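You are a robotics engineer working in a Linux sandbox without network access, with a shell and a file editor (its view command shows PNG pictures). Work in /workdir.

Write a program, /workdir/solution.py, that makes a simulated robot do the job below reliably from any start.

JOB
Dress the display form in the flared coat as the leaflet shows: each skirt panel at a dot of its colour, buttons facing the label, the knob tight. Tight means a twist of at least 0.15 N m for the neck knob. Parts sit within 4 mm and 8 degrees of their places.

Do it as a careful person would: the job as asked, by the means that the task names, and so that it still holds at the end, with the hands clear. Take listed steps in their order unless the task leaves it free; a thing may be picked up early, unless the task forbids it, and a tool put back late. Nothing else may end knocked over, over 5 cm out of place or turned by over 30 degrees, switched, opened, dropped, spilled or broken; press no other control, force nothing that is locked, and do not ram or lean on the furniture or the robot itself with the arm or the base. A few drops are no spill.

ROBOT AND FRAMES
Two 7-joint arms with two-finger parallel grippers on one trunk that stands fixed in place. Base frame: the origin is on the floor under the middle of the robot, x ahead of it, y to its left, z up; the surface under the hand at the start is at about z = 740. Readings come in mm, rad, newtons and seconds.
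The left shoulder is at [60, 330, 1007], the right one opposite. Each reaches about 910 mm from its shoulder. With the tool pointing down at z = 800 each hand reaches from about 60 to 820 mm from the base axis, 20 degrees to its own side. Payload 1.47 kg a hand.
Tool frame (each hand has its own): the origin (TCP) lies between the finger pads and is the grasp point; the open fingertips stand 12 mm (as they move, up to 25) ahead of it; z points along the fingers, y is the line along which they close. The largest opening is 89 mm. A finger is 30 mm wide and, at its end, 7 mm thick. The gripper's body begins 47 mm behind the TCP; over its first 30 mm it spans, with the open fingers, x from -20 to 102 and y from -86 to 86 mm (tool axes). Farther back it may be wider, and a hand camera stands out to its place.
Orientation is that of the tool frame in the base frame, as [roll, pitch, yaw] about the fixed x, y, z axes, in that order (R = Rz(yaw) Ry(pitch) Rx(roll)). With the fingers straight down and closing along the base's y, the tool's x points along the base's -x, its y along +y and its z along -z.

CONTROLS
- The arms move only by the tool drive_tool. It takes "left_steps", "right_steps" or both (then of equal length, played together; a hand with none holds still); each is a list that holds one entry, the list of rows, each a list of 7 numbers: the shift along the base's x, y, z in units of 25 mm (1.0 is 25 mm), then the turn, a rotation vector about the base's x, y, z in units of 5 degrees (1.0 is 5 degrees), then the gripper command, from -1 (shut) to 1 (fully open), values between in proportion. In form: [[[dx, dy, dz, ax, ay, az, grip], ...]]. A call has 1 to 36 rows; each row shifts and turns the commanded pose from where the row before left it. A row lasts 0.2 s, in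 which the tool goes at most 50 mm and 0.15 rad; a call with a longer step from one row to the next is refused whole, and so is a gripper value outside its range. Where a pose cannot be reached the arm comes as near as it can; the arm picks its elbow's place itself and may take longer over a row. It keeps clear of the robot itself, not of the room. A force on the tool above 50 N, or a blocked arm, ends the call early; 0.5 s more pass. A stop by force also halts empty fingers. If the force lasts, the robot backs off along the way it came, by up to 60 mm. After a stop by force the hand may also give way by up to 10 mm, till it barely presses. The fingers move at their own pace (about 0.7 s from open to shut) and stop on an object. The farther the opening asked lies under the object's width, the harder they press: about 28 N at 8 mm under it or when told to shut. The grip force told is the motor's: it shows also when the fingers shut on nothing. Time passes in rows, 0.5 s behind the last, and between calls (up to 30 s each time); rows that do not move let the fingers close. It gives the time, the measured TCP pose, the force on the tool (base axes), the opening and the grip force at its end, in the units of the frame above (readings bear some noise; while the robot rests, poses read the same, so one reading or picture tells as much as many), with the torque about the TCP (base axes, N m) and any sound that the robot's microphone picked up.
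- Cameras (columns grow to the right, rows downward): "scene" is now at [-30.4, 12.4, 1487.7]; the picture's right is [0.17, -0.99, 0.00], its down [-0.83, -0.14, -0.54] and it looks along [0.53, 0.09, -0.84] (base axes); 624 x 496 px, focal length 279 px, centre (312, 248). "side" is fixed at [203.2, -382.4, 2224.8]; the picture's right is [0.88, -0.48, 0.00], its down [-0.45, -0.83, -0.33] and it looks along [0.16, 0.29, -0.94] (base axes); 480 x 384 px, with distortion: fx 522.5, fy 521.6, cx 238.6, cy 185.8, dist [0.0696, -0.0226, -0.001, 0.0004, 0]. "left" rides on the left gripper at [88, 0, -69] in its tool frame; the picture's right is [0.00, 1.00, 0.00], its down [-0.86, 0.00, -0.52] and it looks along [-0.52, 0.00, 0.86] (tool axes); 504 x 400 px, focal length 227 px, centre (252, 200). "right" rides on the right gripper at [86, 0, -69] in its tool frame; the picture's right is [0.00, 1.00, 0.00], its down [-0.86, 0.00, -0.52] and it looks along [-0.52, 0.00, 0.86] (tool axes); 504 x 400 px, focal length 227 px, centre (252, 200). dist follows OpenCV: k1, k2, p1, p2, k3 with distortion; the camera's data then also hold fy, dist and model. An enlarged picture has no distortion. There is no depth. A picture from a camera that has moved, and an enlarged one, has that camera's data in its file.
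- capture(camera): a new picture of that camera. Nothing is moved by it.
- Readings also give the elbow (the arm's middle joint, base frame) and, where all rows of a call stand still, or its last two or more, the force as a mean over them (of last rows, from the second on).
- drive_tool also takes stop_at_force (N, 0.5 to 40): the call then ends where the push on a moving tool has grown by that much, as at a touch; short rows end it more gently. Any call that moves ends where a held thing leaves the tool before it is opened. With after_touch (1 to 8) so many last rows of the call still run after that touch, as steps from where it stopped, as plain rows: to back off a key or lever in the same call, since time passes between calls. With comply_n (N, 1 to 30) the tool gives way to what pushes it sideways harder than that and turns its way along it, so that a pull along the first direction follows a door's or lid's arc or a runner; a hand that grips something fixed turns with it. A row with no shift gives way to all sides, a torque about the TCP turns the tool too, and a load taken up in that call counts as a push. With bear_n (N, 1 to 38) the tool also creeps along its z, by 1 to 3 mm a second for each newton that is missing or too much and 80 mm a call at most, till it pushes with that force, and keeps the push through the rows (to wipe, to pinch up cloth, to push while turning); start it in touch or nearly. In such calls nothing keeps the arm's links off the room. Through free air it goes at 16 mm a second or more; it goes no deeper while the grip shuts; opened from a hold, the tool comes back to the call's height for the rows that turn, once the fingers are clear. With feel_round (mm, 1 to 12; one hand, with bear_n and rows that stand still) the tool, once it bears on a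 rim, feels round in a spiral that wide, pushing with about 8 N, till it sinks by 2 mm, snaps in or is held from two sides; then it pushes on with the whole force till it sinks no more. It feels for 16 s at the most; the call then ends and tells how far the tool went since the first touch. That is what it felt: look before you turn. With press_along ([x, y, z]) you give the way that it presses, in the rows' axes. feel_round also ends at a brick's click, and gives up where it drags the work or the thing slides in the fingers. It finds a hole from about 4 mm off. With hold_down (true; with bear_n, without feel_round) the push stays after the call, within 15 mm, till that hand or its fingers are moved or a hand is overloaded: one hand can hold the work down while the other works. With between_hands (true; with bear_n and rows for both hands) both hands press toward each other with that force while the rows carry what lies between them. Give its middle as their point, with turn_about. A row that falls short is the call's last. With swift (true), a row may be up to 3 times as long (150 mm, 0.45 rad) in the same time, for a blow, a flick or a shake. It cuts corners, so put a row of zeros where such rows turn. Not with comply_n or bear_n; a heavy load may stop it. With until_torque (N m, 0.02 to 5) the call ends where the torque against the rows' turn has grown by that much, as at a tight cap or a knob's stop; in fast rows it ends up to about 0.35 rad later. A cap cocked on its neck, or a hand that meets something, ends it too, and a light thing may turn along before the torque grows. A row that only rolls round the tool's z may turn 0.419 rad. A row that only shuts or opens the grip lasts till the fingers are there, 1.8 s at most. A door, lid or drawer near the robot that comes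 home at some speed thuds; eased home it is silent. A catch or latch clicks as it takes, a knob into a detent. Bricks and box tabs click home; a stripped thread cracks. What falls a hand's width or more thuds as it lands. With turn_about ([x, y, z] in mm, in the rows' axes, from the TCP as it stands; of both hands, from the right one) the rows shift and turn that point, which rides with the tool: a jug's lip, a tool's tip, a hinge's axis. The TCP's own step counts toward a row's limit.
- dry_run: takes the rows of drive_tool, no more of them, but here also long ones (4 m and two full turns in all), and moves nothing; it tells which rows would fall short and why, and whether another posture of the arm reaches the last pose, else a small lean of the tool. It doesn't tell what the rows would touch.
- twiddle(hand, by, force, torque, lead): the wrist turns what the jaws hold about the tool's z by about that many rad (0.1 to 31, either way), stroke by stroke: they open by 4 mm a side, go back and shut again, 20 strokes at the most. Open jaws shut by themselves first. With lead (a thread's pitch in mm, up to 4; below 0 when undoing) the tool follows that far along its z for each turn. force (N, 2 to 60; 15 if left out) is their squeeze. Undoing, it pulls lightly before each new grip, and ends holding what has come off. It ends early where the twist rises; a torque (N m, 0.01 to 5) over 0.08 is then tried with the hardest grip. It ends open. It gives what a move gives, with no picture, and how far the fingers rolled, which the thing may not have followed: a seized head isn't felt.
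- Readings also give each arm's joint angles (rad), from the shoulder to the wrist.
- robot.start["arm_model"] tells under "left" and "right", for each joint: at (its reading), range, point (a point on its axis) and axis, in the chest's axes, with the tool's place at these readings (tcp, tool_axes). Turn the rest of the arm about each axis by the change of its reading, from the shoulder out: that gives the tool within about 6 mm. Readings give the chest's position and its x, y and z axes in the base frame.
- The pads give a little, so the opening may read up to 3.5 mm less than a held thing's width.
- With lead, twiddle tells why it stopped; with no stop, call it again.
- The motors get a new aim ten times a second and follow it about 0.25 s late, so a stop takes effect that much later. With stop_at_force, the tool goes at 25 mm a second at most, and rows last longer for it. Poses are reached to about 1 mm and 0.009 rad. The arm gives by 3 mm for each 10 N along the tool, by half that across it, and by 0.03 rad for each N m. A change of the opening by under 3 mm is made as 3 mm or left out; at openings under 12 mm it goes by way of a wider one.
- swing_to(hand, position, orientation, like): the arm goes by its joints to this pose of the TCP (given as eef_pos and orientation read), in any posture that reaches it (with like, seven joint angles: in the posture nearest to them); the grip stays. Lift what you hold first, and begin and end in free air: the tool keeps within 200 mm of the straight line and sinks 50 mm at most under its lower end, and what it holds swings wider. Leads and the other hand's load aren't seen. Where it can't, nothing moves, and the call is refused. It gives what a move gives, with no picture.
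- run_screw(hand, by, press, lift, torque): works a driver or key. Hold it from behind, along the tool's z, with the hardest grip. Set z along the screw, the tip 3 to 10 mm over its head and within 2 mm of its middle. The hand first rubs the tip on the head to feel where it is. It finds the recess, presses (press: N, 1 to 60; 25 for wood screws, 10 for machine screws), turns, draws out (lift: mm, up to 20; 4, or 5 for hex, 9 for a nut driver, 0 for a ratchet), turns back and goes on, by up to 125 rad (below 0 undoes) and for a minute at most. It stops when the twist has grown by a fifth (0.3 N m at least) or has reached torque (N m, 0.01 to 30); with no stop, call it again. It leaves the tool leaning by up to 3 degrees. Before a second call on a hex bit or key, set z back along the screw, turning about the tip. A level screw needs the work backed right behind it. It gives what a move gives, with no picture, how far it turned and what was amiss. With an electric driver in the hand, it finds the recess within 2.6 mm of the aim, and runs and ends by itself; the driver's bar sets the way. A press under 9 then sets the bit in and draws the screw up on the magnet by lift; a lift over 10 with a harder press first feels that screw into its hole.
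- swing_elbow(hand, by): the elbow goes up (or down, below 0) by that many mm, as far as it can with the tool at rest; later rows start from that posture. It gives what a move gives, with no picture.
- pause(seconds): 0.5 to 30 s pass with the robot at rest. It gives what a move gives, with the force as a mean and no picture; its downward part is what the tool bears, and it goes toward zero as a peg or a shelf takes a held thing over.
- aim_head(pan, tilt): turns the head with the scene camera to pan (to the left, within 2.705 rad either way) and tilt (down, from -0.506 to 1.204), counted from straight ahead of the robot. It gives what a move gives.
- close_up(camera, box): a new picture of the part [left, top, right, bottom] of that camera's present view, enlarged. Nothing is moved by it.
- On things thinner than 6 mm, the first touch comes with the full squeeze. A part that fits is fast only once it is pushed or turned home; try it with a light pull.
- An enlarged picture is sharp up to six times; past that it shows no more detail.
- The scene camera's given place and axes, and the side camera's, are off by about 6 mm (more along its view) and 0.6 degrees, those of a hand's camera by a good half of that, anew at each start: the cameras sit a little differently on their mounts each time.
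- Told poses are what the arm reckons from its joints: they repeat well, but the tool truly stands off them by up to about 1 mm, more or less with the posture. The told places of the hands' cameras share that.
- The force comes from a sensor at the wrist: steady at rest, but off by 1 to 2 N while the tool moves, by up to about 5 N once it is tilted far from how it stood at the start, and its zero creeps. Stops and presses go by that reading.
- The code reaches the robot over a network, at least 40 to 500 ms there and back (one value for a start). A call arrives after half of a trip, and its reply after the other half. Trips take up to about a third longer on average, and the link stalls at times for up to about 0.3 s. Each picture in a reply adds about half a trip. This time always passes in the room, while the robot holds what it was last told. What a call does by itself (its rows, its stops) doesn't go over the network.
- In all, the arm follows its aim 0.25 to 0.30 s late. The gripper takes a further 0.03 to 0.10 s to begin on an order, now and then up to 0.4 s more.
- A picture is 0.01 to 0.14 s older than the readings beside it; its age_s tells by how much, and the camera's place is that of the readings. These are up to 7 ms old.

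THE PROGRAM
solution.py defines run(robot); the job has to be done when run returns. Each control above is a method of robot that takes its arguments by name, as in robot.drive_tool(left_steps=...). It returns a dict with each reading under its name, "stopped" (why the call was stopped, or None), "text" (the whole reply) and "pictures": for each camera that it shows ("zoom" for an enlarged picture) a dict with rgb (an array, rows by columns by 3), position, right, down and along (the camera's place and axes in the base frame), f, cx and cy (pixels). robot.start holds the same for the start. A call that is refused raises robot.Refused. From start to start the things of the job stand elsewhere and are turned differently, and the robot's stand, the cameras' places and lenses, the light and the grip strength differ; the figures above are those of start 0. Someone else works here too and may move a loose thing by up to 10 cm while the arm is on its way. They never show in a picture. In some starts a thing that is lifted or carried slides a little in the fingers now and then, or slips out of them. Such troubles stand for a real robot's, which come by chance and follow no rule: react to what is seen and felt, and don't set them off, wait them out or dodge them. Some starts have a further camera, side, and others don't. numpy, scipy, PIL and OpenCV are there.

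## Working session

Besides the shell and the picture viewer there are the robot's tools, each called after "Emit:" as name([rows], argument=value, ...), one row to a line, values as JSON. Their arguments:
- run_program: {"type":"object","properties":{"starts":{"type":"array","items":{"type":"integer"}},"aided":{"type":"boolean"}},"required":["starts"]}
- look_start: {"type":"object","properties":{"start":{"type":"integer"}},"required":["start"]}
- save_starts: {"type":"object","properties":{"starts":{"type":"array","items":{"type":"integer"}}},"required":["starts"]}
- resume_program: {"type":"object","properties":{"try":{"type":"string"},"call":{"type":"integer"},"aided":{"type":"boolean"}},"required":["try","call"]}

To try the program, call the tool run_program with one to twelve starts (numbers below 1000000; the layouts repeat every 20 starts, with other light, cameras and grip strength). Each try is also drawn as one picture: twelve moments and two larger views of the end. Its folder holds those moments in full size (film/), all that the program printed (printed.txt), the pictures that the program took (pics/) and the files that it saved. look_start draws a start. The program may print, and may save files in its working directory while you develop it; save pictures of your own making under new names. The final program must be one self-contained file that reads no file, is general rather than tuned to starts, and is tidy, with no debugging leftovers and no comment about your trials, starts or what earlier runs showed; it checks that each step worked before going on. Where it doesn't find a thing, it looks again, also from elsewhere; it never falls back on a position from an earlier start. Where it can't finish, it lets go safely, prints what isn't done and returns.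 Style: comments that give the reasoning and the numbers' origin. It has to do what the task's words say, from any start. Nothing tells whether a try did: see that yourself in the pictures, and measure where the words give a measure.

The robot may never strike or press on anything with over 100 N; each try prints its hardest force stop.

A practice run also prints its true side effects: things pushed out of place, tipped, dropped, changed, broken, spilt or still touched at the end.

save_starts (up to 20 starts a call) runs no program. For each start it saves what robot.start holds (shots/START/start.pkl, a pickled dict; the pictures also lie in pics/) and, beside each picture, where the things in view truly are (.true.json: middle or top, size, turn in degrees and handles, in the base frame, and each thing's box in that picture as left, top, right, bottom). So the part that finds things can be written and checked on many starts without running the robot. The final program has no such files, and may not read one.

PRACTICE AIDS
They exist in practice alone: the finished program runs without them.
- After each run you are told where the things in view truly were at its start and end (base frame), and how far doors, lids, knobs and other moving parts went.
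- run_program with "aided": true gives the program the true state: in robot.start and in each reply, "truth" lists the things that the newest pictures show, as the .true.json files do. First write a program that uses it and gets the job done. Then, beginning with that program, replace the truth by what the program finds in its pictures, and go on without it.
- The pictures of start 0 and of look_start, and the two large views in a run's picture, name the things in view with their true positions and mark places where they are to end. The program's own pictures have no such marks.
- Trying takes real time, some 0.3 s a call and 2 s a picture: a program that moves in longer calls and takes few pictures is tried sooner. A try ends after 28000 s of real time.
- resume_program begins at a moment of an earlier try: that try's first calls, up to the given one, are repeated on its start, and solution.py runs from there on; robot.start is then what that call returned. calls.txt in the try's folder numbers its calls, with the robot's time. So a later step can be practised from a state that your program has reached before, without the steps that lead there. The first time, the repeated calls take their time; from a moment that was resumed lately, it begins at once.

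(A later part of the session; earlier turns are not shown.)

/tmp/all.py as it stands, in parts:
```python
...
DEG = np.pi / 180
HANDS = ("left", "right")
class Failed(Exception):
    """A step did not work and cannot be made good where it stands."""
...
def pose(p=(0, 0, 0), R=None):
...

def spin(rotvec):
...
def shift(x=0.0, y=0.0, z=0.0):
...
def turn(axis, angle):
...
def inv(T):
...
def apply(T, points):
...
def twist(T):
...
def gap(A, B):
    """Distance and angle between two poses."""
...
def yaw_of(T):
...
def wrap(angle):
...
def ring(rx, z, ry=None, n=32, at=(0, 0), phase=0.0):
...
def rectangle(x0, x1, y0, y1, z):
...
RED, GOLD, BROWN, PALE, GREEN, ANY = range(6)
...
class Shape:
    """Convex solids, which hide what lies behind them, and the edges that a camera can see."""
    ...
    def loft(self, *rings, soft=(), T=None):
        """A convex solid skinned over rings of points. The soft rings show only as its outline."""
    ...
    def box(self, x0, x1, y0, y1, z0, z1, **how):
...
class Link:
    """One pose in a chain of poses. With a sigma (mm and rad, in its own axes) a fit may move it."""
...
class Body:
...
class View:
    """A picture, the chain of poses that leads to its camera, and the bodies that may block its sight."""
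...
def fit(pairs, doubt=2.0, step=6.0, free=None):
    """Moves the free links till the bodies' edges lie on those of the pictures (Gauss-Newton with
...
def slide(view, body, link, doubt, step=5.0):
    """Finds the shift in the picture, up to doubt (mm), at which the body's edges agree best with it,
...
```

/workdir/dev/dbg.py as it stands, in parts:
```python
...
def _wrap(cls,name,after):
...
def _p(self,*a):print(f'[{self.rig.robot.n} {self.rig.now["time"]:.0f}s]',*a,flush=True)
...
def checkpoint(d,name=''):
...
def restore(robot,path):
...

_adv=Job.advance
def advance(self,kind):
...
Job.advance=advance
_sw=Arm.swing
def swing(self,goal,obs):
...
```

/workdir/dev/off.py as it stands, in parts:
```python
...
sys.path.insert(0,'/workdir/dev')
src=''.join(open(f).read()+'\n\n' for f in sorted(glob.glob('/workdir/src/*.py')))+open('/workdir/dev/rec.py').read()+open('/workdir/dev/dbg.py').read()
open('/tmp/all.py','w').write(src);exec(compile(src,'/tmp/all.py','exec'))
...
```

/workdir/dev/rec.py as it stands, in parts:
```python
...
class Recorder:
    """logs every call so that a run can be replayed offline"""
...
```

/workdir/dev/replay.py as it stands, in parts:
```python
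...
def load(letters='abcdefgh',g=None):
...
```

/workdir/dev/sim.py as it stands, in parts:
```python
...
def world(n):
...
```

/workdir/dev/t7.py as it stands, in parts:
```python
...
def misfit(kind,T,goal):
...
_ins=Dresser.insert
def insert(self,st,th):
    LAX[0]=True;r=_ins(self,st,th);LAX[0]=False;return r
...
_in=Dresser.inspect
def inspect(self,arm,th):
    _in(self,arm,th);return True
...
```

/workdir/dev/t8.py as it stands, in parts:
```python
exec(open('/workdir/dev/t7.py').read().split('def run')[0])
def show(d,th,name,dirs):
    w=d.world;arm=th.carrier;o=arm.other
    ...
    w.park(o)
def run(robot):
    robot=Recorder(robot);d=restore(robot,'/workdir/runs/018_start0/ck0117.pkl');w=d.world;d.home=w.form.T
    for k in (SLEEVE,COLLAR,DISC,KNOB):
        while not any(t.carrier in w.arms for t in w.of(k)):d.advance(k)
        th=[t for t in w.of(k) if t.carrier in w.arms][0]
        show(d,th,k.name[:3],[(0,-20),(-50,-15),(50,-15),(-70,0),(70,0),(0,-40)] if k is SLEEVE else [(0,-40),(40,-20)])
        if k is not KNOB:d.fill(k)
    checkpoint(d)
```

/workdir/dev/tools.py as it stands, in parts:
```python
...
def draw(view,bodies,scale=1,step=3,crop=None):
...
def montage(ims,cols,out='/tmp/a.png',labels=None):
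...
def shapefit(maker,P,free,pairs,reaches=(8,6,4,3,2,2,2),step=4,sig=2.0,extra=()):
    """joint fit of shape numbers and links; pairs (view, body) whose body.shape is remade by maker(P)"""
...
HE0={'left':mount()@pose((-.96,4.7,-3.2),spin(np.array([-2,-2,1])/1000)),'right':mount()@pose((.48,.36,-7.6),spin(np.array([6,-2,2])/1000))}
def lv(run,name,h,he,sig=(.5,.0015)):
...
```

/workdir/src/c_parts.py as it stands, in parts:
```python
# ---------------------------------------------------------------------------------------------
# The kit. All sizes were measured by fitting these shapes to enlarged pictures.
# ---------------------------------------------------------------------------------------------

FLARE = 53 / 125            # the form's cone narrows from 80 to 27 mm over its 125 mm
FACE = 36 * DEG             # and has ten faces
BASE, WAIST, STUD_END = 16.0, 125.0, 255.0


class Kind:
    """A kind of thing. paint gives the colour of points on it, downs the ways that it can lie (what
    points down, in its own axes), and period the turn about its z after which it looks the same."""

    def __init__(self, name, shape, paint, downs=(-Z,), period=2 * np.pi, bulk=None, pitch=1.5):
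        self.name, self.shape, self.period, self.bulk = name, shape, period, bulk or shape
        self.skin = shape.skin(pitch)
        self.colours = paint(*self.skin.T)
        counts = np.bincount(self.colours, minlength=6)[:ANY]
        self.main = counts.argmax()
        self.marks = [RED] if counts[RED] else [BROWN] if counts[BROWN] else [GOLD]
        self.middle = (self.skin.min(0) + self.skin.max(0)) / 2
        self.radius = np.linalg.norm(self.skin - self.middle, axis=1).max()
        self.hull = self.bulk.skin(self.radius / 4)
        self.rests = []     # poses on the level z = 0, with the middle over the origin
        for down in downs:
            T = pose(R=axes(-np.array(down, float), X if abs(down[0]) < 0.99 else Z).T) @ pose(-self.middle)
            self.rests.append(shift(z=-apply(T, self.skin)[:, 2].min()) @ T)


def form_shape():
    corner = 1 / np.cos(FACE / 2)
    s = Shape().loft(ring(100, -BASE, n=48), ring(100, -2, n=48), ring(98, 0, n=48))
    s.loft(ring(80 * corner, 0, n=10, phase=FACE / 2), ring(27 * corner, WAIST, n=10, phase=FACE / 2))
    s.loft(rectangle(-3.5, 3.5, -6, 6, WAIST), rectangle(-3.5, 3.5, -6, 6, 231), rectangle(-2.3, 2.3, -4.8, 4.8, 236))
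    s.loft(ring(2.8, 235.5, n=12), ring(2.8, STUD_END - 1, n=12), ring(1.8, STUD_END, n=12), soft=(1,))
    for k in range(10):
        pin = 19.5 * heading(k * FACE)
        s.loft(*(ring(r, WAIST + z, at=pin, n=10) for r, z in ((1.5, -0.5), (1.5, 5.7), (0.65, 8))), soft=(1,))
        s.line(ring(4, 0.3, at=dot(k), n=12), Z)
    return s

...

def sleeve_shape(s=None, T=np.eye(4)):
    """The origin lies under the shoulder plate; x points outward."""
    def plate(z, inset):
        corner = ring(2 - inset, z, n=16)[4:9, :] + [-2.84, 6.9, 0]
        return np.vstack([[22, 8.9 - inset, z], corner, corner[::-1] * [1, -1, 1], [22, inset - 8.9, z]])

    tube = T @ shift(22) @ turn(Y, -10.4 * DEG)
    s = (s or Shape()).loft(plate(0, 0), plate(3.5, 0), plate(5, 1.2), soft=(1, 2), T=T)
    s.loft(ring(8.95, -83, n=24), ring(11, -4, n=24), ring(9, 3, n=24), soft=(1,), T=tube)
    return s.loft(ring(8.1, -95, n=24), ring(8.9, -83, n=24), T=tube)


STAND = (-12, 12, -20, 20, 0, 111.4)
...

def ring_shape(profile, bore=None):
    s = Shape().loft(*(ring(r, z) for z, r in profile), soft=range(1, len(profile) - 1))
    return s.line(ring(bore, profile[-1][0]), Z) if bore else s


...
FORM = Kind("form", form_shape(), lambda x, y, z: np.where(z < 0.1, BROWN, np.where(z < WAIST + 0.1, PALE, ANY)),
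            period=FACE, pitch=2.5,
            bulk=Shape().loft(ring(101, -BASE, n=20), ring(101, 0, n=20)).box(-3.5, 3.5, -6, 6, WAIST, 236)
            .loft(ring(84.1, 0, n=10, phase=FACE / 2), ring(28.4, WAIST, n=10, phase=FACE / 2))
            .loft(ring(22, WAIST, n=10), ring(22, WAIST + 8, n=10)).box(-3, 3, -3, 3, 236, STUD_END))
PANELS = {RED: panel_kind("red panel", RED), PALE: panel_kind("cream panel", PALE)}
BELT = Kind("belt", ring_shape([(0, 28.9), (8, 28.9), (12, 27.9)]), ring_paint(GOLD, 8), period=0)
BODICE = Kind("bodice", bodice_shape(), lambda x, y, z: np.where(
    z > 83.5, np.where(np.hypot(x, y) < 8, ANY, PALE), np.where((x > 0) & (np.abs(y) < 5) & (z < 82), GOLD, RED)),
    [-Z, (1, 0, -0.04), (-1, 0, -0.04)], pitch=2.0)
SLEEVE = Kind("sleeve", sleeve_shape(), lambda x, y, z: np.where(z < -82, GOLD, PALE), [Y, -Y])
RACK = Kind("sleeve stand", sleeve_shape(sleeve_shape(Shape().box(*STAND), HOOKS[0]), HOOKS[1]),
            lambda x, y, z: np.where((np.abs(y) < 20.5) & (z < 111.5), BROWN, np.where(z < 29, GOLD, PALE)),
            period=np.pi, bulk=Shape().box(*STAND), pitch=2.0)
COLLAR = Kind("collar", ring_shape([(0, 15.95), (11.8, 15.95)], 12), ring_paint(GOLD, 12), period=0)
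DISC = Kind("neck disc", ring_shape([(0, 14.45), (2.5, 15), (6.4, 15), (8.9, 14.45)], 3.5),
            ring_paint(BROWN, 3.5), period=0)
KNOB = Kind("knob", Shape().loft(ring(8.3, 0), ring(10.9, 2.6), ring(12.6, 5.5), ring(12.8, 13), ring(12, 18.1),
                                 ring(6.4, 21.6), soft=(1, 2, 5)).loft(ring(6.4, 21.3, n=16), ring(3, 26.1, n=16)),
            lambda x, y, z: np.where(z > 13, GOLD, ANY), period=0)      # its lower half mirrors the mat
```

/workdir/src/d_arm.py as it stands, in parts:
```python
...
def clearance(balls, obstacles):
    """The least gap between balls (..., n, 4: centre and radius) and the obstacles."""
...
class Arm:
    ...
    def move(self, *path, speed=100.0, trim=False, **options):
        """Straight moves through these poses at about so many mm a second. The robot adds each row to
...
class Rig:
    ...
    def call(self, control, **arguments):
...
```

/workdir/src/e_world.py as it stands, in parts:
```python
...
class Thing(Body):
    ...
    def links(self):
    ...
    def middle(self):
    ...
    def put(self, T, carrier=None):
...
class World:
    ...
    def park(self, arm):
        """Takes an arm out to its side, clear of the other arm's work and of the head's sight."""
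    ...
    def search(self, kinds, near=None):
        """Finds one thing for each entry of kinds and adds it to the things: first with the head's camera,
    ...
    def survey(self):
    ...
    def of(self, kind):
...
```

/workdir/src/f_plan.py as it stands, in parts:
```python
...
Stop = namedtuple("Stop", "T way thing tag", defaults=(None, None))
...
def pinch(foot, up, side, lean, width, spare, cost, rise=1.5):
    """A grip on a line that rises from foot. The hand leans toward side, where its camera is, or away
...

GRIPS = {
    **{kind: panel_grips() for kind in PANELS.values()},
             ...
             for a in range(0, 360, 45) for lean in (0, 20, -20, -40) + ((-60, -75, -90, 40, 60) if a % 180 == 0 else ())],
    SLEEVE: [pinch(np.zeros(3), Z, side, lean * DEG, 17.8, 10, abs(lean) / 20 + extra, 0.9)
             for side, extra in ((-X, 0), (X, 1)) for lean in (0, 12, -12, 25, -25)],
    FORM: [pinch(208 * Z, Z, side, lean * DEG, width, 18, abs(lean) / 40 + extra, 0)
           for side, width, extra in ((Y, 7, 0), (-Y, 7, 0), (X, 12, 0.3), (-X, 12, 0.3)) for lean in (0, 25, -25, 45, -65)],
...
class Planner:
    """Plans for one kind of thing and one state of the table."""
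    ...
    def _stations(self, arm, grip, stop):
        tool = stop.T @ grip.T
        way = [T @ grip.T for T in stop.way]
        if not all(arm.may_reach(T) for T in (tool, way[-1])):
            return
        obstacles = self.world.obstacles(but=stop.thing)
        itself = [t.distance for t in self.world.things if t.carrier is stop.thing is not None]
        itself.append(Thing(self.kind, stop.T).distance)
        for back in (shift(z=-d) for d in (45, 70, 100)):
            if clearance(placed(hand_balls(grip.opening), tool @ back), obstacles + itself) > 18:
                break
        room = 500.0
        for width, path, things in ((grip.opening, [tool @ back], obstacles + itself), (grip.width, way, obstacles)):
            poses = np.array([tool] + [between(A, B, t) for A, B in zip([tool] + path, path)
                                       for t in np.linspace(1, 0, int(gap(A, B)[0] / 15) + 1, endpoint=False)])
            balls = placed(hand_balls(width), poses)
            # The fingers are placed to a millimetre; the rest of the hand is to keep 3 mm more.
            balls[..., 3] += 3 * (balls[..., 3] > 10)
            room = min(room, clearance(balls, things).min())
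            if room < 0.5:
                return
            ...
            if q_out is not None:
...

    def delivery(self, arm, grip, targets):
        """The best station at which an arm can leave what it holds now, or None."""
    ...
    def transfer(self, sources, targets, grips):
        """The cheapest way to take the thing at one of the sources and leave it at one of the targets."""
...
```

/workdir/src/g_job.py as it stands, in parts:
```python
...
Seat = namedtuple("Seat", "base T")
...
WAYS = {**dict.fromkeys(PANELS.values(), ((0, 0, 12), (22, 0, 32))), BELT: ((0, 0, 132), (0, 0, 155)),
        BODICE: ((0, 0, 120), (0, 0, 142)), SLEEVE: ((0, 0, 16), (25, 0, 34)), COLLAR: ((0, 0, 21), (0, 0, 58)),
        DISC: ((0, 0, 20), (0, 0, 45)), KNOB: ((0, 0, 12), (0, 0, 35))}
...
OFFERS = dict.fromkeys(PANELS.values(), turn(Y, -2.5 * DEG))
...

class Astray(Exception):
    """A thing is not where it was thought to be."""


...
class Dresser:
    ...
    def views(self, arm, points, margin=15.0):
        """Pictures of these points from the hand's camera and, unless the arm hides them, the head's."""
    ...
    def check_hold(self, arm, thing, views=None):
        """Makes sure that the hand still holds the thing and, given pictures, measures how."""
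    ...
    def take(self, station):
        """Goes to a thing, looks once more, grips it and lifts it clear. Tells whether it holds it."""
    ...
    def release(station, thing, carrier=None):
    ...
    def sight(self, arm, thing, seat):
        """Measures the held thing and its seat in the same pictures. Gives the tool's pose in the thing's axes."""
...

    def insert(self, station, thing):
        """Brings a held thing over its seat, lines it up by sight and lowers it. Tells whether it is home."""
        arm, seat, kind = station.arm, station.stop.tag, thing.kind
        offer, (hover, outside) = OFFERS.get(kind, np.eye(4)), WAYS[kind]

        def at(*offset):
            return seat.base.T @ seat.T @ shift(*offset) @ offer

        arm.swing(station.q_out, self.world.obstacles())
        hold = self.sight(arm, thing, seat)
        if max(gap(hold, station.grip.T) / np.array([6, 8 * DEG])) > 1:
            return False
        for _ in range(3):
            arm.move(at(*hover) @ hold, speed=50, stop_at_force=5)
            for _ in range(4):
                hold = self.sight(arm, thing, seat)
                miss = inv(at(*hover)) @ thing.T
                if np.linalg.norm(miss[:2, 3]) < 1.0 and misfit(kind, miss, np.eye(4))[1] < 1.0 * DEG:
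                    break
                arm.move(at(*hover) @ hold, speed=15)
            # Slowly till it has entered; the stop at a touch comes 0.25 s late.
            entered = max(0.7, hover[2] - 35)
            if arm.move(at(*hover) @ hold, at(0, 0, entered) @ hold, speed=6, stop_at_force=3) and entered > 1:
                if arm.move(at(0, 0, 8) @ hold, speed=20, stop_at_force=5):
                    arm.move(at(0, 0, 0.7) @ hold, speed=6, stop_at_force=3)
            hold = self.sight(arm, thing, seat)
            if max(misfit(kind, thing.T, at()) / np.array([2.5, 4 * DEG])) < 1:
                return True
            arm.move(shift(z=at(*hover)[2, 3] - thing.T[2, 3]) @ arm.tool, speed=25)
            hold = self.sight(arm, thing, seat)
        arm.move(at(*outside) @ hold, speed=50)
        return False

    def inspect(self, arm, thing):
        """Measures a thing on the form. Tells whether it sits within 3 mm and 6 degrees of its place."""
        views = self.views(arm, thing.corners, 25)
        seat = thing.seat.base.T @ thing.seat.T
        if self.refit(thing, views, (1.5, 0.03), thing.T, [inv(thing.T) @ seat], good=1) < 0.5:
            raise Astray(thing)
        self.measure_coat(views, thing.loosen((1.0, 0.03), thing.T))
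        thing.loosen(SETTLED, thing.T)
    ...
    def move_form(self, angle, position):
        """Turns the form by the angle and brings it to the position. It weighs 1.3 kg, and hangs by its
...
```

```bash
cd /workdir; cat > dev/fitsleeve.py <<'E'
exec(open('/workdir/dev/tools.py').read())
he={h:Link(HE0[h]) for h in HANDS};RUN='006_start0'
def sleeve(p):
    def plate(z,inset):
        c=ring(2-inset,z,n=16)[4:9]+[p['x0']+2,p['w']-2,0]
        return np.vstack([[p['x1'],p['w']-inset,z],c,c[::-1]*[1,-1,1],[p['x1'],inset-p['w'],z]])
    tube=shift(p['tx'])@turn(Y,-p['a']*DEG)
    s=Shape().loft(plate(0,.8),plate(1.2,0),plate(p['h']-1.5,0),plate(p['h'],1.2),soft=(0,1,2,3))
    s.loft(ring(p['r1'],p['z1'],n=24),ring(p['r2'],p['z2'],n=24),ring(p['r3'],p['z3'],n=24),soft=(1,2),T=tube)
    s.loft(ring(p['r0'],p['z0'],n=24),ring(p['r1']-.05,p['z1'],n=24),T=tube)
    s.loft(rectangle(-p['u'],p['u'],-p['v'],p['v'],0),rectangle(-p['u'],p['u'],-p['v'],p['v'],p['t1']),rectangle(-p['u2'],p['u2'],-p['v2'],p['v2'],p['t2']))
    return s
P=dict(x0=-4.84,x1=22,w=8.9,h=5,tx=22,a=10.4,r0=8.1,z0=-95,r1=8.95,z1=-83,r2=11,z2=-4,r3=9,z3=3,u=1.2,v=4,t1=-16,t2=-20,u2=.5,v2=2)
S=sleeve(P);V=[]
for i in range(6):
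    rgb,f,c,T,Tt=pickle.load(open(f'/workdir/runs/019_start0/sle{i}.pkl','rb'))
    V.append(View(dict(rgb=rgb,f=f,cx=c[0]+.5,cy=c[1]+.5),[Link(T,(1.5,.003))]))
b=Body(S,Link(Tt,(3,.05)))
tool=Tt@pinch_T if 0 else None
fing=Body(Shape().box(-15,15,9,17,.9,60).box(-15,15,-17,-9,.9,60),Link(Tt))
for v in V:v.blockers=[fing]
pairs=[(v,b) for v in V]
for v in V:slide(v,b,v.links[0],4)
fit(pairs,2)
bs=[Body(S,Link(pose((570,475+g*12,860.4),spin(Z*g*np.pi/2))@turn(Y,1.5*DEG),(2,2,1,.01,.02,.02))) for g in(1,-1)];W=[lv(RUN,f'slv{i}','left',he) for i in(0,2,3,4)]
st=Body(Shape().box(*STAND),Link(shift(570,475,749),(2,2,.5,.002,.002,.02)))
for v in W:v.blockers=[st,*bs]
p2=[(v,k) for v in W for k in bs];ex=[(v,st) for v in W];fit(p2+ex,2)
shapefit(sleeve,P,[k for k in P if k not in('x1',)],pairs+p2,reaches=(8,6,4,3,3,2,2),extra=ex)
for k in bs:
    t=twist(inv(st.T)@k.T@turn(Z,-yaw_of(k.T)));print(t[:3],t[3:]/DEG)
montage([draw(v,[b],1.05) for v in V]+[draw(v,bs,1.05) for v in W[:3]],3)
E
python dev/fitsleeve.py
```

```text
x0=-4.89(0.04) w=8.83(0.01) h=4.83(0.03) tx=21.91(0.03) a=9.85(0.08) r0=8.12(0.03) z0=-96.05(0.08) r1=8.96(0.02) z1=-84.10(0.06) r2=10.73(0.01) z2=-4.13(0.08) r3=8.04(0.05) z3=2.68(0.06) u=1.41(0.01) v=4.05(0.01) t1=-15.99(0.07) t2=-20.04(0.04) u2=0.40(0.03) v2=1.99(0.03)
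share [0.97 0.86 0.97 0.86 0.9  0.88 0.88 0.86 0.92 0.86 0.86 0.91 0.78 0.95 0.99 0.99 0.98 0.98]
[  0.024  11.969 111.782] [-1.065 -0.124 -0.006]
[  0.048 -11.946 111.718] [ 0.929 -0.212 -0.009]
```

View /tmp/a.png

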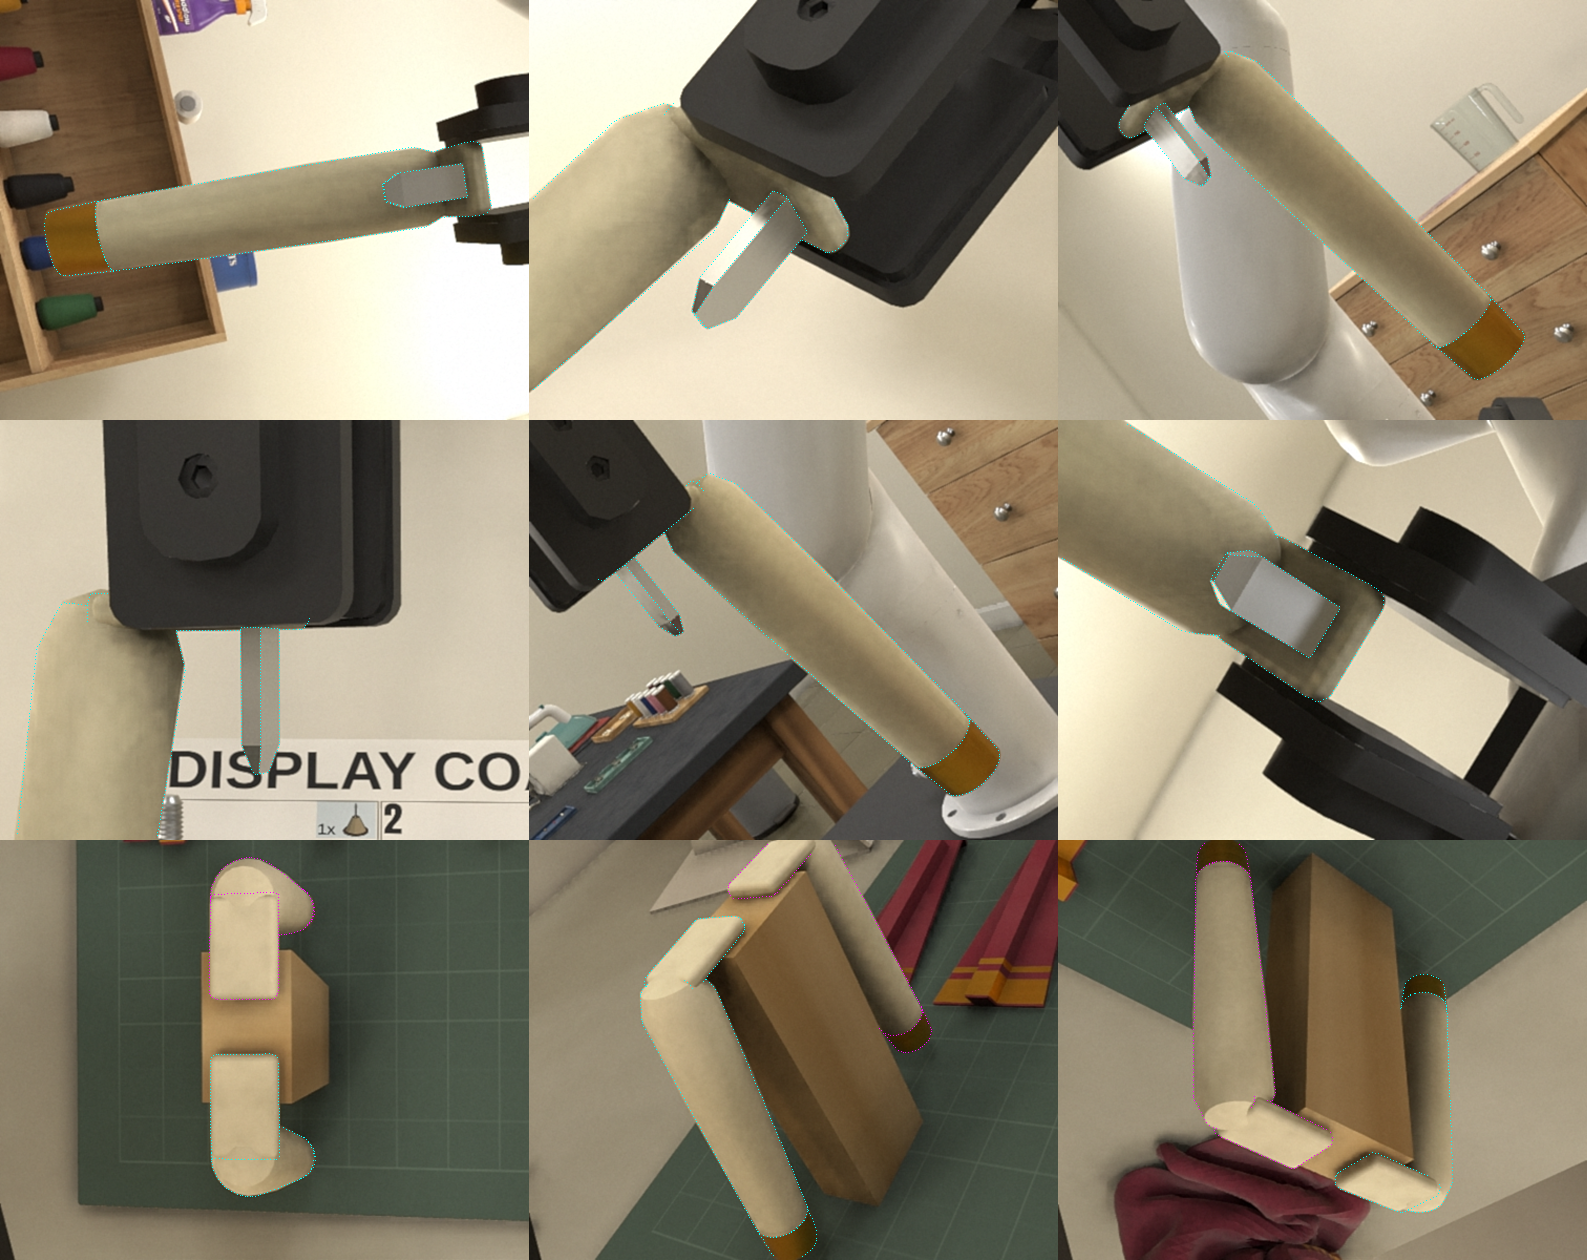

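```bash
cd /workdir; python - <<'E'
p='src/c_parts.py';s=open(p).read()
old=s[s.index("def sleeve_shape("):s.index("def ring_shape(")]
s=s.replace(old,'''TUBE = shift(21.9) @ turn(Y, -9.85 * DEG)       # the axis of a sleeve's tube


def sleeve_shape(s=None, T=np.eye(4)):
    """The origin lies under the shoulder plate, at the root of the tab; x points outward."""
    def plate(z, inset):
        corner = ring(2 - inset, z, n=16)[4:9] + [-2.9, 6.85, 0]
        return np.vstack([[22, 8.85 - inset, z], corner, corner[::-1] * [1, -1, 1], [22, inset - 8.85, z]])

    s = (s or Shape()).loft(plate(0, 0.8), plate(1.2, 0), plate(3.3, 0), plate(4.8, 1.2), soft=range(4), T=T)
    s.loft(ring(8.95, -84.1, n=24), ring(10.75, -4.1, n=24), ring(8.05, 2.7, n=24), soft=(1, 2), T=T @ TUBE)
    s.loft(ring(8.1, -96, n=24), ring(8.9, -84.1, n=24), T=T @ TUBE)
    return s.loft(*(rectangle(-x, x, -y, y, z) for x, y, z in ((1.4, 4, 0), (1.4, 4, -16), (0.4, 2, -20))), T=T)


STAND = (-12, 12, -20, 20, 0, 111.5)
HOOKS = [shift(0, side * 12, 111.7) @ turn(Z, side * np.pi / 2) @ turn(Y, DEG) for side in (-1, 1)]


''')
s=s.replace("np.where(z < -82, GOLD, PALE), [Y, -Y])","np.where(z < -82, GOLD, np.where((x < 2) & (z < -1), ANY, PALE)),\n              [(-0.07, 1, -0.04), (-0.07, -1, -0.04)])")
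s=s.replace("(z < 111.5), BROWN","(z < 111.6), BROWN")
open(p,'w').write(s)

p='src/f_plan.py';s=open(p).read()
old=s[s.index("    SLEEVE: [pinch("):s.index("    FORM: [pinch(")]
s=s.replace(old,"    SLEEVE: sleeve_grips(),\n")
s=s.replace('''GRIPS = {''','''def sleeve_grips():
    """By the top of the tube, from outside and above; or, for one that lies, across the tube's lower part."""
    return [pinch(np.array([9.5, 0, -9]), X, way * Z, way * lean * DEG, 21.4, 12, abs(lean - 50) / 40 + (way < 0))
            for way in (1, -1) for lean in (0, 30, 50, 70, 90)] + [
        pinch(apply(TUBE, (0, 0, -62)) - 9.4 * up, up, way * TUBE[:3, 2], lean * DEG, 19.5, 8, 2 + abs(lean) / 40)
        for up in (Y, -Y) for way in (1, -1) for lean in (0, 25, -25, 45, -45)]


GRIPS = {''')
s=s.replace('''        obstacles = self.world.obstacles(but=stop.thing)
''','''        if self.kind is KNOB and stop.tag and (grip.T[2, 2] > -0.999 or np.hypot(*grip.T[:2, 3]) > 2):
            return      # the wrist can only screw it on about the tool's own axis
        obstacles = self.world.obstacles(but=stop.thing)
''')
open(p,'w').write(s)

p='src/g_job.py';s=open(p).read()
s=s.replace("SLEEVE: ((0, 0, 16), (25, 0, 34))","SLEEVE: ((0, 0, 24), (25, 0, 44))")
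old=s[s.index("    def insert(self"):s.index("    def inspect(self")]
s=s.replace(old,'''    def insert(self, station, thing):
        """Brings a held thing over its seat, lines it up by sight and lowers it. Tells whether it is home."""
        arm, seat, kind = station.arm, station.stop.tag, thing.kind
        offer, (hover, outside) = OFFERS.get(kind, np.eye(4)), WAYS[kind]

        def at(*offset):
            return seat.base.T @ seat.T @ shift(*offset) @ offer

        arm.swing(station.q_out, self.world.obstacles())
        hold = self.sight(arm, thing, seat)
        if max(gap(hold, station.grip.T) / np.array([6, 8 * DEG])) > 1:
            return False
        for _ in range(3):
            arm.move(at(*hover) @ hold, speed=50, stop_at_force=5)
            for _ in range(4):
                hold = self.sight(arm, thing, seat)
                miss = inv(at(*hover)) @ thing.T
                if np.linalg.norm(miss[:2, 3]) < 1.0 and misfit(kind, miss, np.eye(4))[1] < 1.2 * DEG:
                    break
                arm.move(at(*hover) @ hold, speed=15)
            # Slowly till it has entered; the stop at a touch comes 0.25 s late.
            entered = max(0.7, hover[2] - 35)
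            if arm.move(at(*hover) @ hold, at(0, 0, entered) @ hold, speed=6, stop_at_force=3) and entered > 1:
                if arm.move(at(0, 0, 8) @ hold, speed=20, stop_at_force=5):
                    arm.move(at(0, 0, 0.7) @ hold, speed=6, stop_at_force=3)
            hold = self.sight(arm, thing, seat)
            height = (inv(at()) @ thing.T)[2, 3]
            if kind is KNOB:
                return height < hover[2] - 3 and np.linalg.norm((inv(at()) @ thing.T)[:2, 3]) < 2
            if 2.5 < height < hover[2] - 9:      # it has entered, and only rubs
                arm.move(shift(z=0.7 - height) @ arm.tool, speed=12, stop_at_force=9)
                hold = self.sight(arm, thing, seat)
            if max(misfit(kind, thing.T, at()) / np.array([3, 6 * DEG])) < 1:
                return True
            arm.move(shift(z=at(*hover)[2, 3] - thing.T[2, 3]) @ arm.tool, speed=25, stop_at_force=12)
            hold = self.sight(arm, thing, seat)
        arm.move(at(*outside) @ hold, speed=50, stop_at_force=8)
        return False

    def lay_down(self, station, thing):
        arm, stop = station.arm, station.stop
        arm.swing(station.q_out, self.world.obstacles())
        self.check_hold(arm, thing, self.views(arm, thing.corners))
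        hold = inv(thing.T) @ arm.tool
        if max(gap(hold, station.grip.T) / np.array([6, 8 * DEG])) < 1:
            arm.move(shift(z=6) @ stop.T @ hold, stop_at_force=6)
            arm.move(shift(z=-2) @ stop.T @ hold, speed=8, stop_at_force=3)
            self.check_hold(arm, thing)
            self.release(station, thing)

    def screw(self, arm):
        for _ in range(3):
            r = self.rig.call("twiddle", hand=arm.name, by=31, lead=1.0, torque=0.22)
            print(r["text"])
            print({k: v for k, v in r.items() if k not in ("text", "pictures") and "left" not in k and "right" not in k})
            self.views(arm, apply(self.world.form.T, ring(25, 255)))
            if r["stopped"]:
                break
        arm.aim, arm.order = arm.tool, arm.width

''')
s=s.replace('''class Astray(Exception):
    """A thing is not where it was thought to be."""
''','''class Astray(Failed):
    """A thing is not where it was thought to be."""

    def __init__(self, thing):
        super().__init__(f"the {thing.kind.name} has gone astray")
        self.thing = thing
''')
open(p,'w').write(s)

open('src/h_job.py','w').write('''# ---------------------------------------------------------------------------------------------
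# The job
# ---------------------------------------------------------------------------------------------

STEPS = [PANELS[RED], PANELS[PALE], BELT, BODICE, SLEEVE, COLLAR, DISC, KNOB]       # the leaflet's order
HANDY = 6.0         # a plan that costs more is weighed against turning the form or laying the thing elsewhere


def pin_seat(form, face):
    return Seat(form, turn(Z, face * FACE) @ shift(19.5, 0, WAIST))


class Job(Dresser):
    def grips(self, kind):
        """A grip that has failed is tried less readily."""
        return [grip._replace(cost=grip.cost + 1.5 * self.missed.count(id(grip.T))) for grip in GRIPS[kind]]

    def seats(self, kind):
        """Each part lies on the one before: 2 mm of tabs, 12 of belt, the bodice's 82.8 to the shoulders
        and 99.8 to the top of the neck, 8.9 of disc."""
        w = self.world
        if kind in PANELS.values():
            return [pin_seat(w.form, face) for face in w.faces[kind.main]]
        if kind is SLEEVE:
            return [Seat(w.of(BODICE)[0], turn(Z, side * np.pi / 2) @ shift(30, 0, 82.8)) for side in (1, -1)]
        if kind is COLLAR:
            return [Seat(w.of(BODICE)[0], shift(z=82.8))]
        return [Seat(w.form, shift(z=WAIST + {BELT: 2, BODICE: 14, DISC: 113.8, KNOB: 122.7}[kind]))]

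    def free(self, kind):
        """The seats for this kind that nothing sits in yet."""
        taken = [t.seat.T[:3, 3] for t in self.world.of(kind) if t.sits]
        return [seat for seat in self.seats(kind) if not any(np.allclose(seat.T[:3, 3], p) for p in taken)]

    def loose(self, kind):
        """Where each thing of this kind that is still to go on can be taken. One that hangs badly comes first."""
        things = [t for t in self.world.of(kind) if not t.sits]
        return [self.sources(t) for t in [t for t in things if t.seat] or things]

    def better_turn(self, kind, cost):
        """A turn of the form after which the next panel costs clearly less than now, or None. Of those,
        the one that brings most open faces within easy reach, and if it can, the label back to the front."""
        w, form = self.world, self.world.form
        start, costs, options = form.T, {}, []
        form.put(self.home)
        for panel in PANELS.values():
            planner, sources = Planner(w, panel), sum(self.loose(panel), [])
            plans = [planner.transfer(sources, self.targets(panel, [pin_seat(form, k)]), GRIPS[panel]) for k in range(10)]
            costs[panel] = [plan.cost if plan else 99 for plan in plans]
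        form.put(start)
        for k in range(10):
            now, then = ([costs[panel][(round(yaw_of(seat.T) / FACE) + k) % 10] for seat in self.free(panel)]
                         for panel in (kind, PANELS[PALE]))
            angle = wrap(yaw_of(self.home) + k * FACE - yaw_of(start))
            if abs(angle) > FACE / 2 and min(now) + 2 < cost:
                options.append((np.minimum(now, 10).sum() + 0.3 * np.minimum(then, 10).sum() + 0.3 * abs(angle) + 4 * (k > 0), angle))
        return min(options)[1] if options else None

    def places(self, kind, T):
        """Places to lay a thing down, now at T: the way up that it came in the kit, and else as it is.
        They lie on the mat, clear of the rest, the nearest to the arms first."""
        w, stops = self.world, []
        x, y = w.mat_half - kind.radius - 15
        spots = [apply(w.mat, (u, v, 0)) for u in np.linspace(-x, x, 5) for v in np.linspace(-y, y, 11)]
        others = [t.distance for t in w.things if not any(map(t.rides, w.arms))]
        spots = [p for p in spots if clearance(np.array([[*p + 20 * Z, kind.radius]]), others) > 20]
        chosen = []
        for p in sorted(spots, key=lambda p: np.hypot(p[0] - 430, 0.5 * (abs(p[1]) - 120))):
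            if len(chosen) < 4 and all(np.linalg.norm(p - c) > 110 for c in chosen):
                chosen.append(p)
        lying = max(kind.rests, key=lambda rest: rest[2, :3] @ T[2, :3])
        for rest in kind.rests[:1] + [lying] * (lying is not kind.rests[0]):
            for p in chosen:
                poses = [pose(p) @ turn(Z, a * DEG) @ rest for a in range(0, 360, 45)]
                around = [Stop(U, [shift(z=45) @ U]) for U in poses]
                stops += [around] if kind.period == 0 else [[stop] for stop in around]
        return stops

    def relay(self, planner, T, targets, first_leg):
        """The cheapest first leg to a place from which the thing can go to its seat, with the cost of both."""
        best = None
        for count, stops in enumerate(self.places(planner.kind, T)):
            first = first_leg(stops)
            second = first and planner.transfer(stops, targets, GRIPS[planner.kind])
            if second and (best is None or first.cost + second.cost + 2 < best.cost):
                best = first._replace(cost=first.cost + second.cost + 2)
            if best and best.cost < HANDY + count / 4:
                break
        return best

    def fetch(self, kind):
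        """Takes up the next thing. The one that is hardest to bring goes first, while it has most choice."""
        planner, grips = Planner(self.world, kind), self.grips(kind)
        targets, loose = self.targets(kind, self.free(kind)), self.loose(kind)
        plans = [plan for sources in loose if (plan := planner.transfer(sources, targets, grips))]
        plan = max((p for p in plans if p.cost < HANDY), key=lambda p: p.cost, default=None)
        if plan is None:
            plan = min(plans, key=lambda p: p.cost, default=None)
            cost = plan.cost if plan else 50
            if kind in PANELS.values() and (angle := self.better_turn(kind, cost)) is not None:
                return self.move_form(angle, self.home[:3, 3])
            other = self.relay(planner, loose[0][0].T, targets, lambda stops: planner.transfer(sum(loose, []), stops, grips))
            plan = other if other and other.cost < cost else plan
        if plan is None:
            raise Failed(f"there is no way to bring the {kind.name}")
        self.direct = plan.leave.stop.tag is not None
        self.take(plan.take)

    def deliver(self, thing):
        """Puts a held thing on the form or, if it cannot go there as it is held, lays it down."""
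        arm, kind, planner = thing.carrier, thing.kind, Planner(self.world, thing.kind)
        self.check_hold(arm, thing)
        self.check_hold(arm, thing, self.views(arm, thing.corners))
        grip, targets = self.grip._replace(T=inv(thing.T) @ arm.tool), self.targets(kind, self.free(kind))
        station = self.direct and planner.delivery(arm, grip, targets)
        if not station:
            station = self.relay(planner, thing.T, targets, lambda stops: planner.delivery(arm, grip, stops))
            if station is None:
                raise Failed(f"there is no place to lay down the {kind.name}")
            self.lay_down(station, thing)
        elif self.insert(station, thing):
            thing.seat = station.stop.tag
            if kind is KNOB:
                self.screw(arm)
            self.release(station, thing, self.world.form)
            thing.sits = self.inspect(arm, thing)

    def find_again(self, thing):
        """Someone has moved a thing, or it has slipped from the hand."""
        w, near = self.world, thing.middle
        w.things.remove(thing)
        for arm in w.arms:
            if thing.carrier is arm:
                arm.load = np.zeros((0, 4))
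        if not w.search([thing.kind], near):
            raise Failed(f"the {thing.kind.name} is not to be found again")

    def fill(self, kind):
        troubles = 0
        for _ in range(3 * len(self.seats(kind)) + 20):
            if not self.free(kind):
                return
            try:
                held = [t for t in self.world.of(kind) if t.carrier in self.world.arms]
                self.deliver(held[0]) if held else self.fetch(kind)
            except Astray as trouble:
                self.find_again(trouble.thing)
            except Failed as trouble:
                print("TROUBLE", trouble)
                troubles += 1
                if troubles > 3:
                    raise
        raise Failed(f"the {kind.name} does not go on")

    def work(self):
        w = self.world
        w.survey()
        self.home = w.form.T
        for kind in STEPS:
            if kind is BELT:
                self.move_form(wrap(yaw_of(self.home) - yaw_of(w.form.T)), self.home[:3, 3])
            self.fill(kind)
        for arm in w.arms:
            w.park(arm)
''')
p='dev/dbg.py';s=open(p).read()
old=s[s.index("_adv=Job.advance"):s.index("_sw=Arm.swing")]
s=s.replace(old,'''def _ck(self,r,*a):
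    if not any(len(a.load) for a in self.world.arms):checkpoint(self)
_wrap(Job,'deliver',_ck)
_wrap(Job,'move_form',lambda self,r,a,p:_p(self,'FORM turned',round(a/DEG),self.world.form.T[:3,3].round(1),round(yaw_of(self.world.form.T)/DEG,1)))
_wrap(Job,'lay_down',lambda self,r,st,t:_p(self,'LAID',t.kind.name,t.middle.round(0),t.carrier))
_wrap(World,'survey',lambda self,r:print('survey',[(t.kind.name[:5],*t.middle.round(0).tolist()) for t in self.things if t.kind not in PANELS.values()],round(_time.time()-_T0)))
_fa=Job.find_again
def find_again(self,t):
    _p(self,'ASTRAY',t.kind.name,t.middle.round(0),t.carrier and getattr(t.carrier,'name','on form'));checkpoint(self);_fa(self,t)
    n=self.world.things[-1];_p(self,'FOUND',n.kind.name,n.middle.round(0),'up',n.T[2,:3].round(2));checkpoint(self)
Job.find_again=find_again
''')
open(p,'w').write(s)
open('dev/t8.py','w').write('''exec(open('/workdir/dev/t7.py').read().split('def run')[0])
'''+open('dev/t8.py').read().split('\n',1)[1].split('def run')[0]+'''def run(robot):
    robot=Recorder(robot);d=restore(robot,'/workdir/runs/018_start0/ck0117.pkl');w=d.world;d.home=w.form.T
    for k in (SLEEVE,COLLAR,DISC,KNOB):
        if k is not SLEEVE:
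            while not any(t.carrier in w.arms for t in w.of(k)):d.fetch(k)
            th=[t for t in w.of(k) if t.carrier in w.arms][0]
            show(d,th,k.name[:3],[(0,-40),(40,-20)])
        d.fill(k)
''')
E
dev/mk.sh abcdefgh dev/rec.py dev/dbg.py dev/t8.py; python -c "import solution"
```

```text
Traceback (most recent call last):
  File "<stdin>", line 302, in <module>
IndexError: list index out of range
```

Emit:
resume_program(try="runs/018_start0", call=117)

```text
start 0: the program crashed; ended at 219 s after 0 calls; force stops 0; side effects: none; picture: runs/020_start0/film.png
truly, at the start (base frame, mm): skirt panel middle [358.0, 323.0, 755.0], turned 180.0 degrees; skirt panel middle [424.0, 323.0, 755.0], turned 180.0 degrees; skirt panel middle [490.0, 323.0, 755.0], turned 180.0 degrees; skirt panel middle [556.0, 323.0, 755.0], turned 180.0 degrees; skirt panel middle [622.0, 323.0, 755.0], turned 180.0 degrees; skirt panel middle [358.0, -103.0, 755.0], turned 0.0 degrees; skirt panel middle [424.0, -103.0, 755.0], turned 0.0 degrees; skirt panel middle [490.0, -103.0, 755.0], turned 0.0 degrees; skirt panel middle [556.0, -103.0, 755.0], turned 0.0 degrees; skirt panel middle [622.0, -103.0, 755.0], turned 0.0 degrees; coat sleeve middle [570.0, 507.0, 816.0], turned 90.0 degrees; coat sleeve middle [570.0, 443.0, 816.0], turned -90.0 degrees; waist belt middle [320.0, -313.0, 754.0], turned -35.0 degrees; coat bodice middle [337.0, 472.0, 799.0], turned 92.0 degrees; stand collar middle [644.0, -308.0, 755.0], turned -28.0 degrees; neck disc middle [530.0, -305.0, 753.0], turned -5.0 degrees
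truly, at the end (base frame, mm): skirt panel middle [358.0, 323.0, 755.0], turned 180.0 degrees; skirt panel middle [424.0, 323.0, 755.0], turned 180.0 degrees; skirt panel middle [490.0, 323.0, 755.0], turned 180.0 degrees; skirt panel middle [556.0, 323.0, 755.0], turned 180.0 degrees; skirt panel middle [622.0, 323.0, 755.0], turned 180.0 degrees; skirt panel middle [358.0, -103.0, 755.0], turned 0.0 degrees; skirt panel middle [424.0, -103.0, 755.0], turned 0.0 degrees; skirt panel middle [490.0, -103.0, 755.0], turned 0.0 degrees; skirt panel middle [556.0, -103.0, 755.0], turned 0.0 degrees; skirt panel middle [622.0, -103.0, 755.0], turned 0.0 degrees; coat sleeve middle [570.0, 507.0, 816.0], turned 90.0 degrees; coat sleeve middle [570.0, 443.0, 816.0], turned -90.0 degrees; waist belt middle [510.0, 110.0, 896.0], turned 127.0 degrees; coat bodice middle [510.0, 109.0, 952.0], turned -90.0 degrees; stand collar middle [644.0, -308.0, 755.0], turned -28.0 degrees; neck disc middle [530.0, -305.0, 753.0], turned -5.0 degrees
Traceback (most recent call last):
KeyError: 'run'
```

```bash
cd /workdir; grep -v "^right_\|^left_\|^chest\|^head" runs/020_start0/printed.txt | head -100 | cut -c1-400
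```

```text
Traceback (most recent call last):
KeyError: 'run'
```

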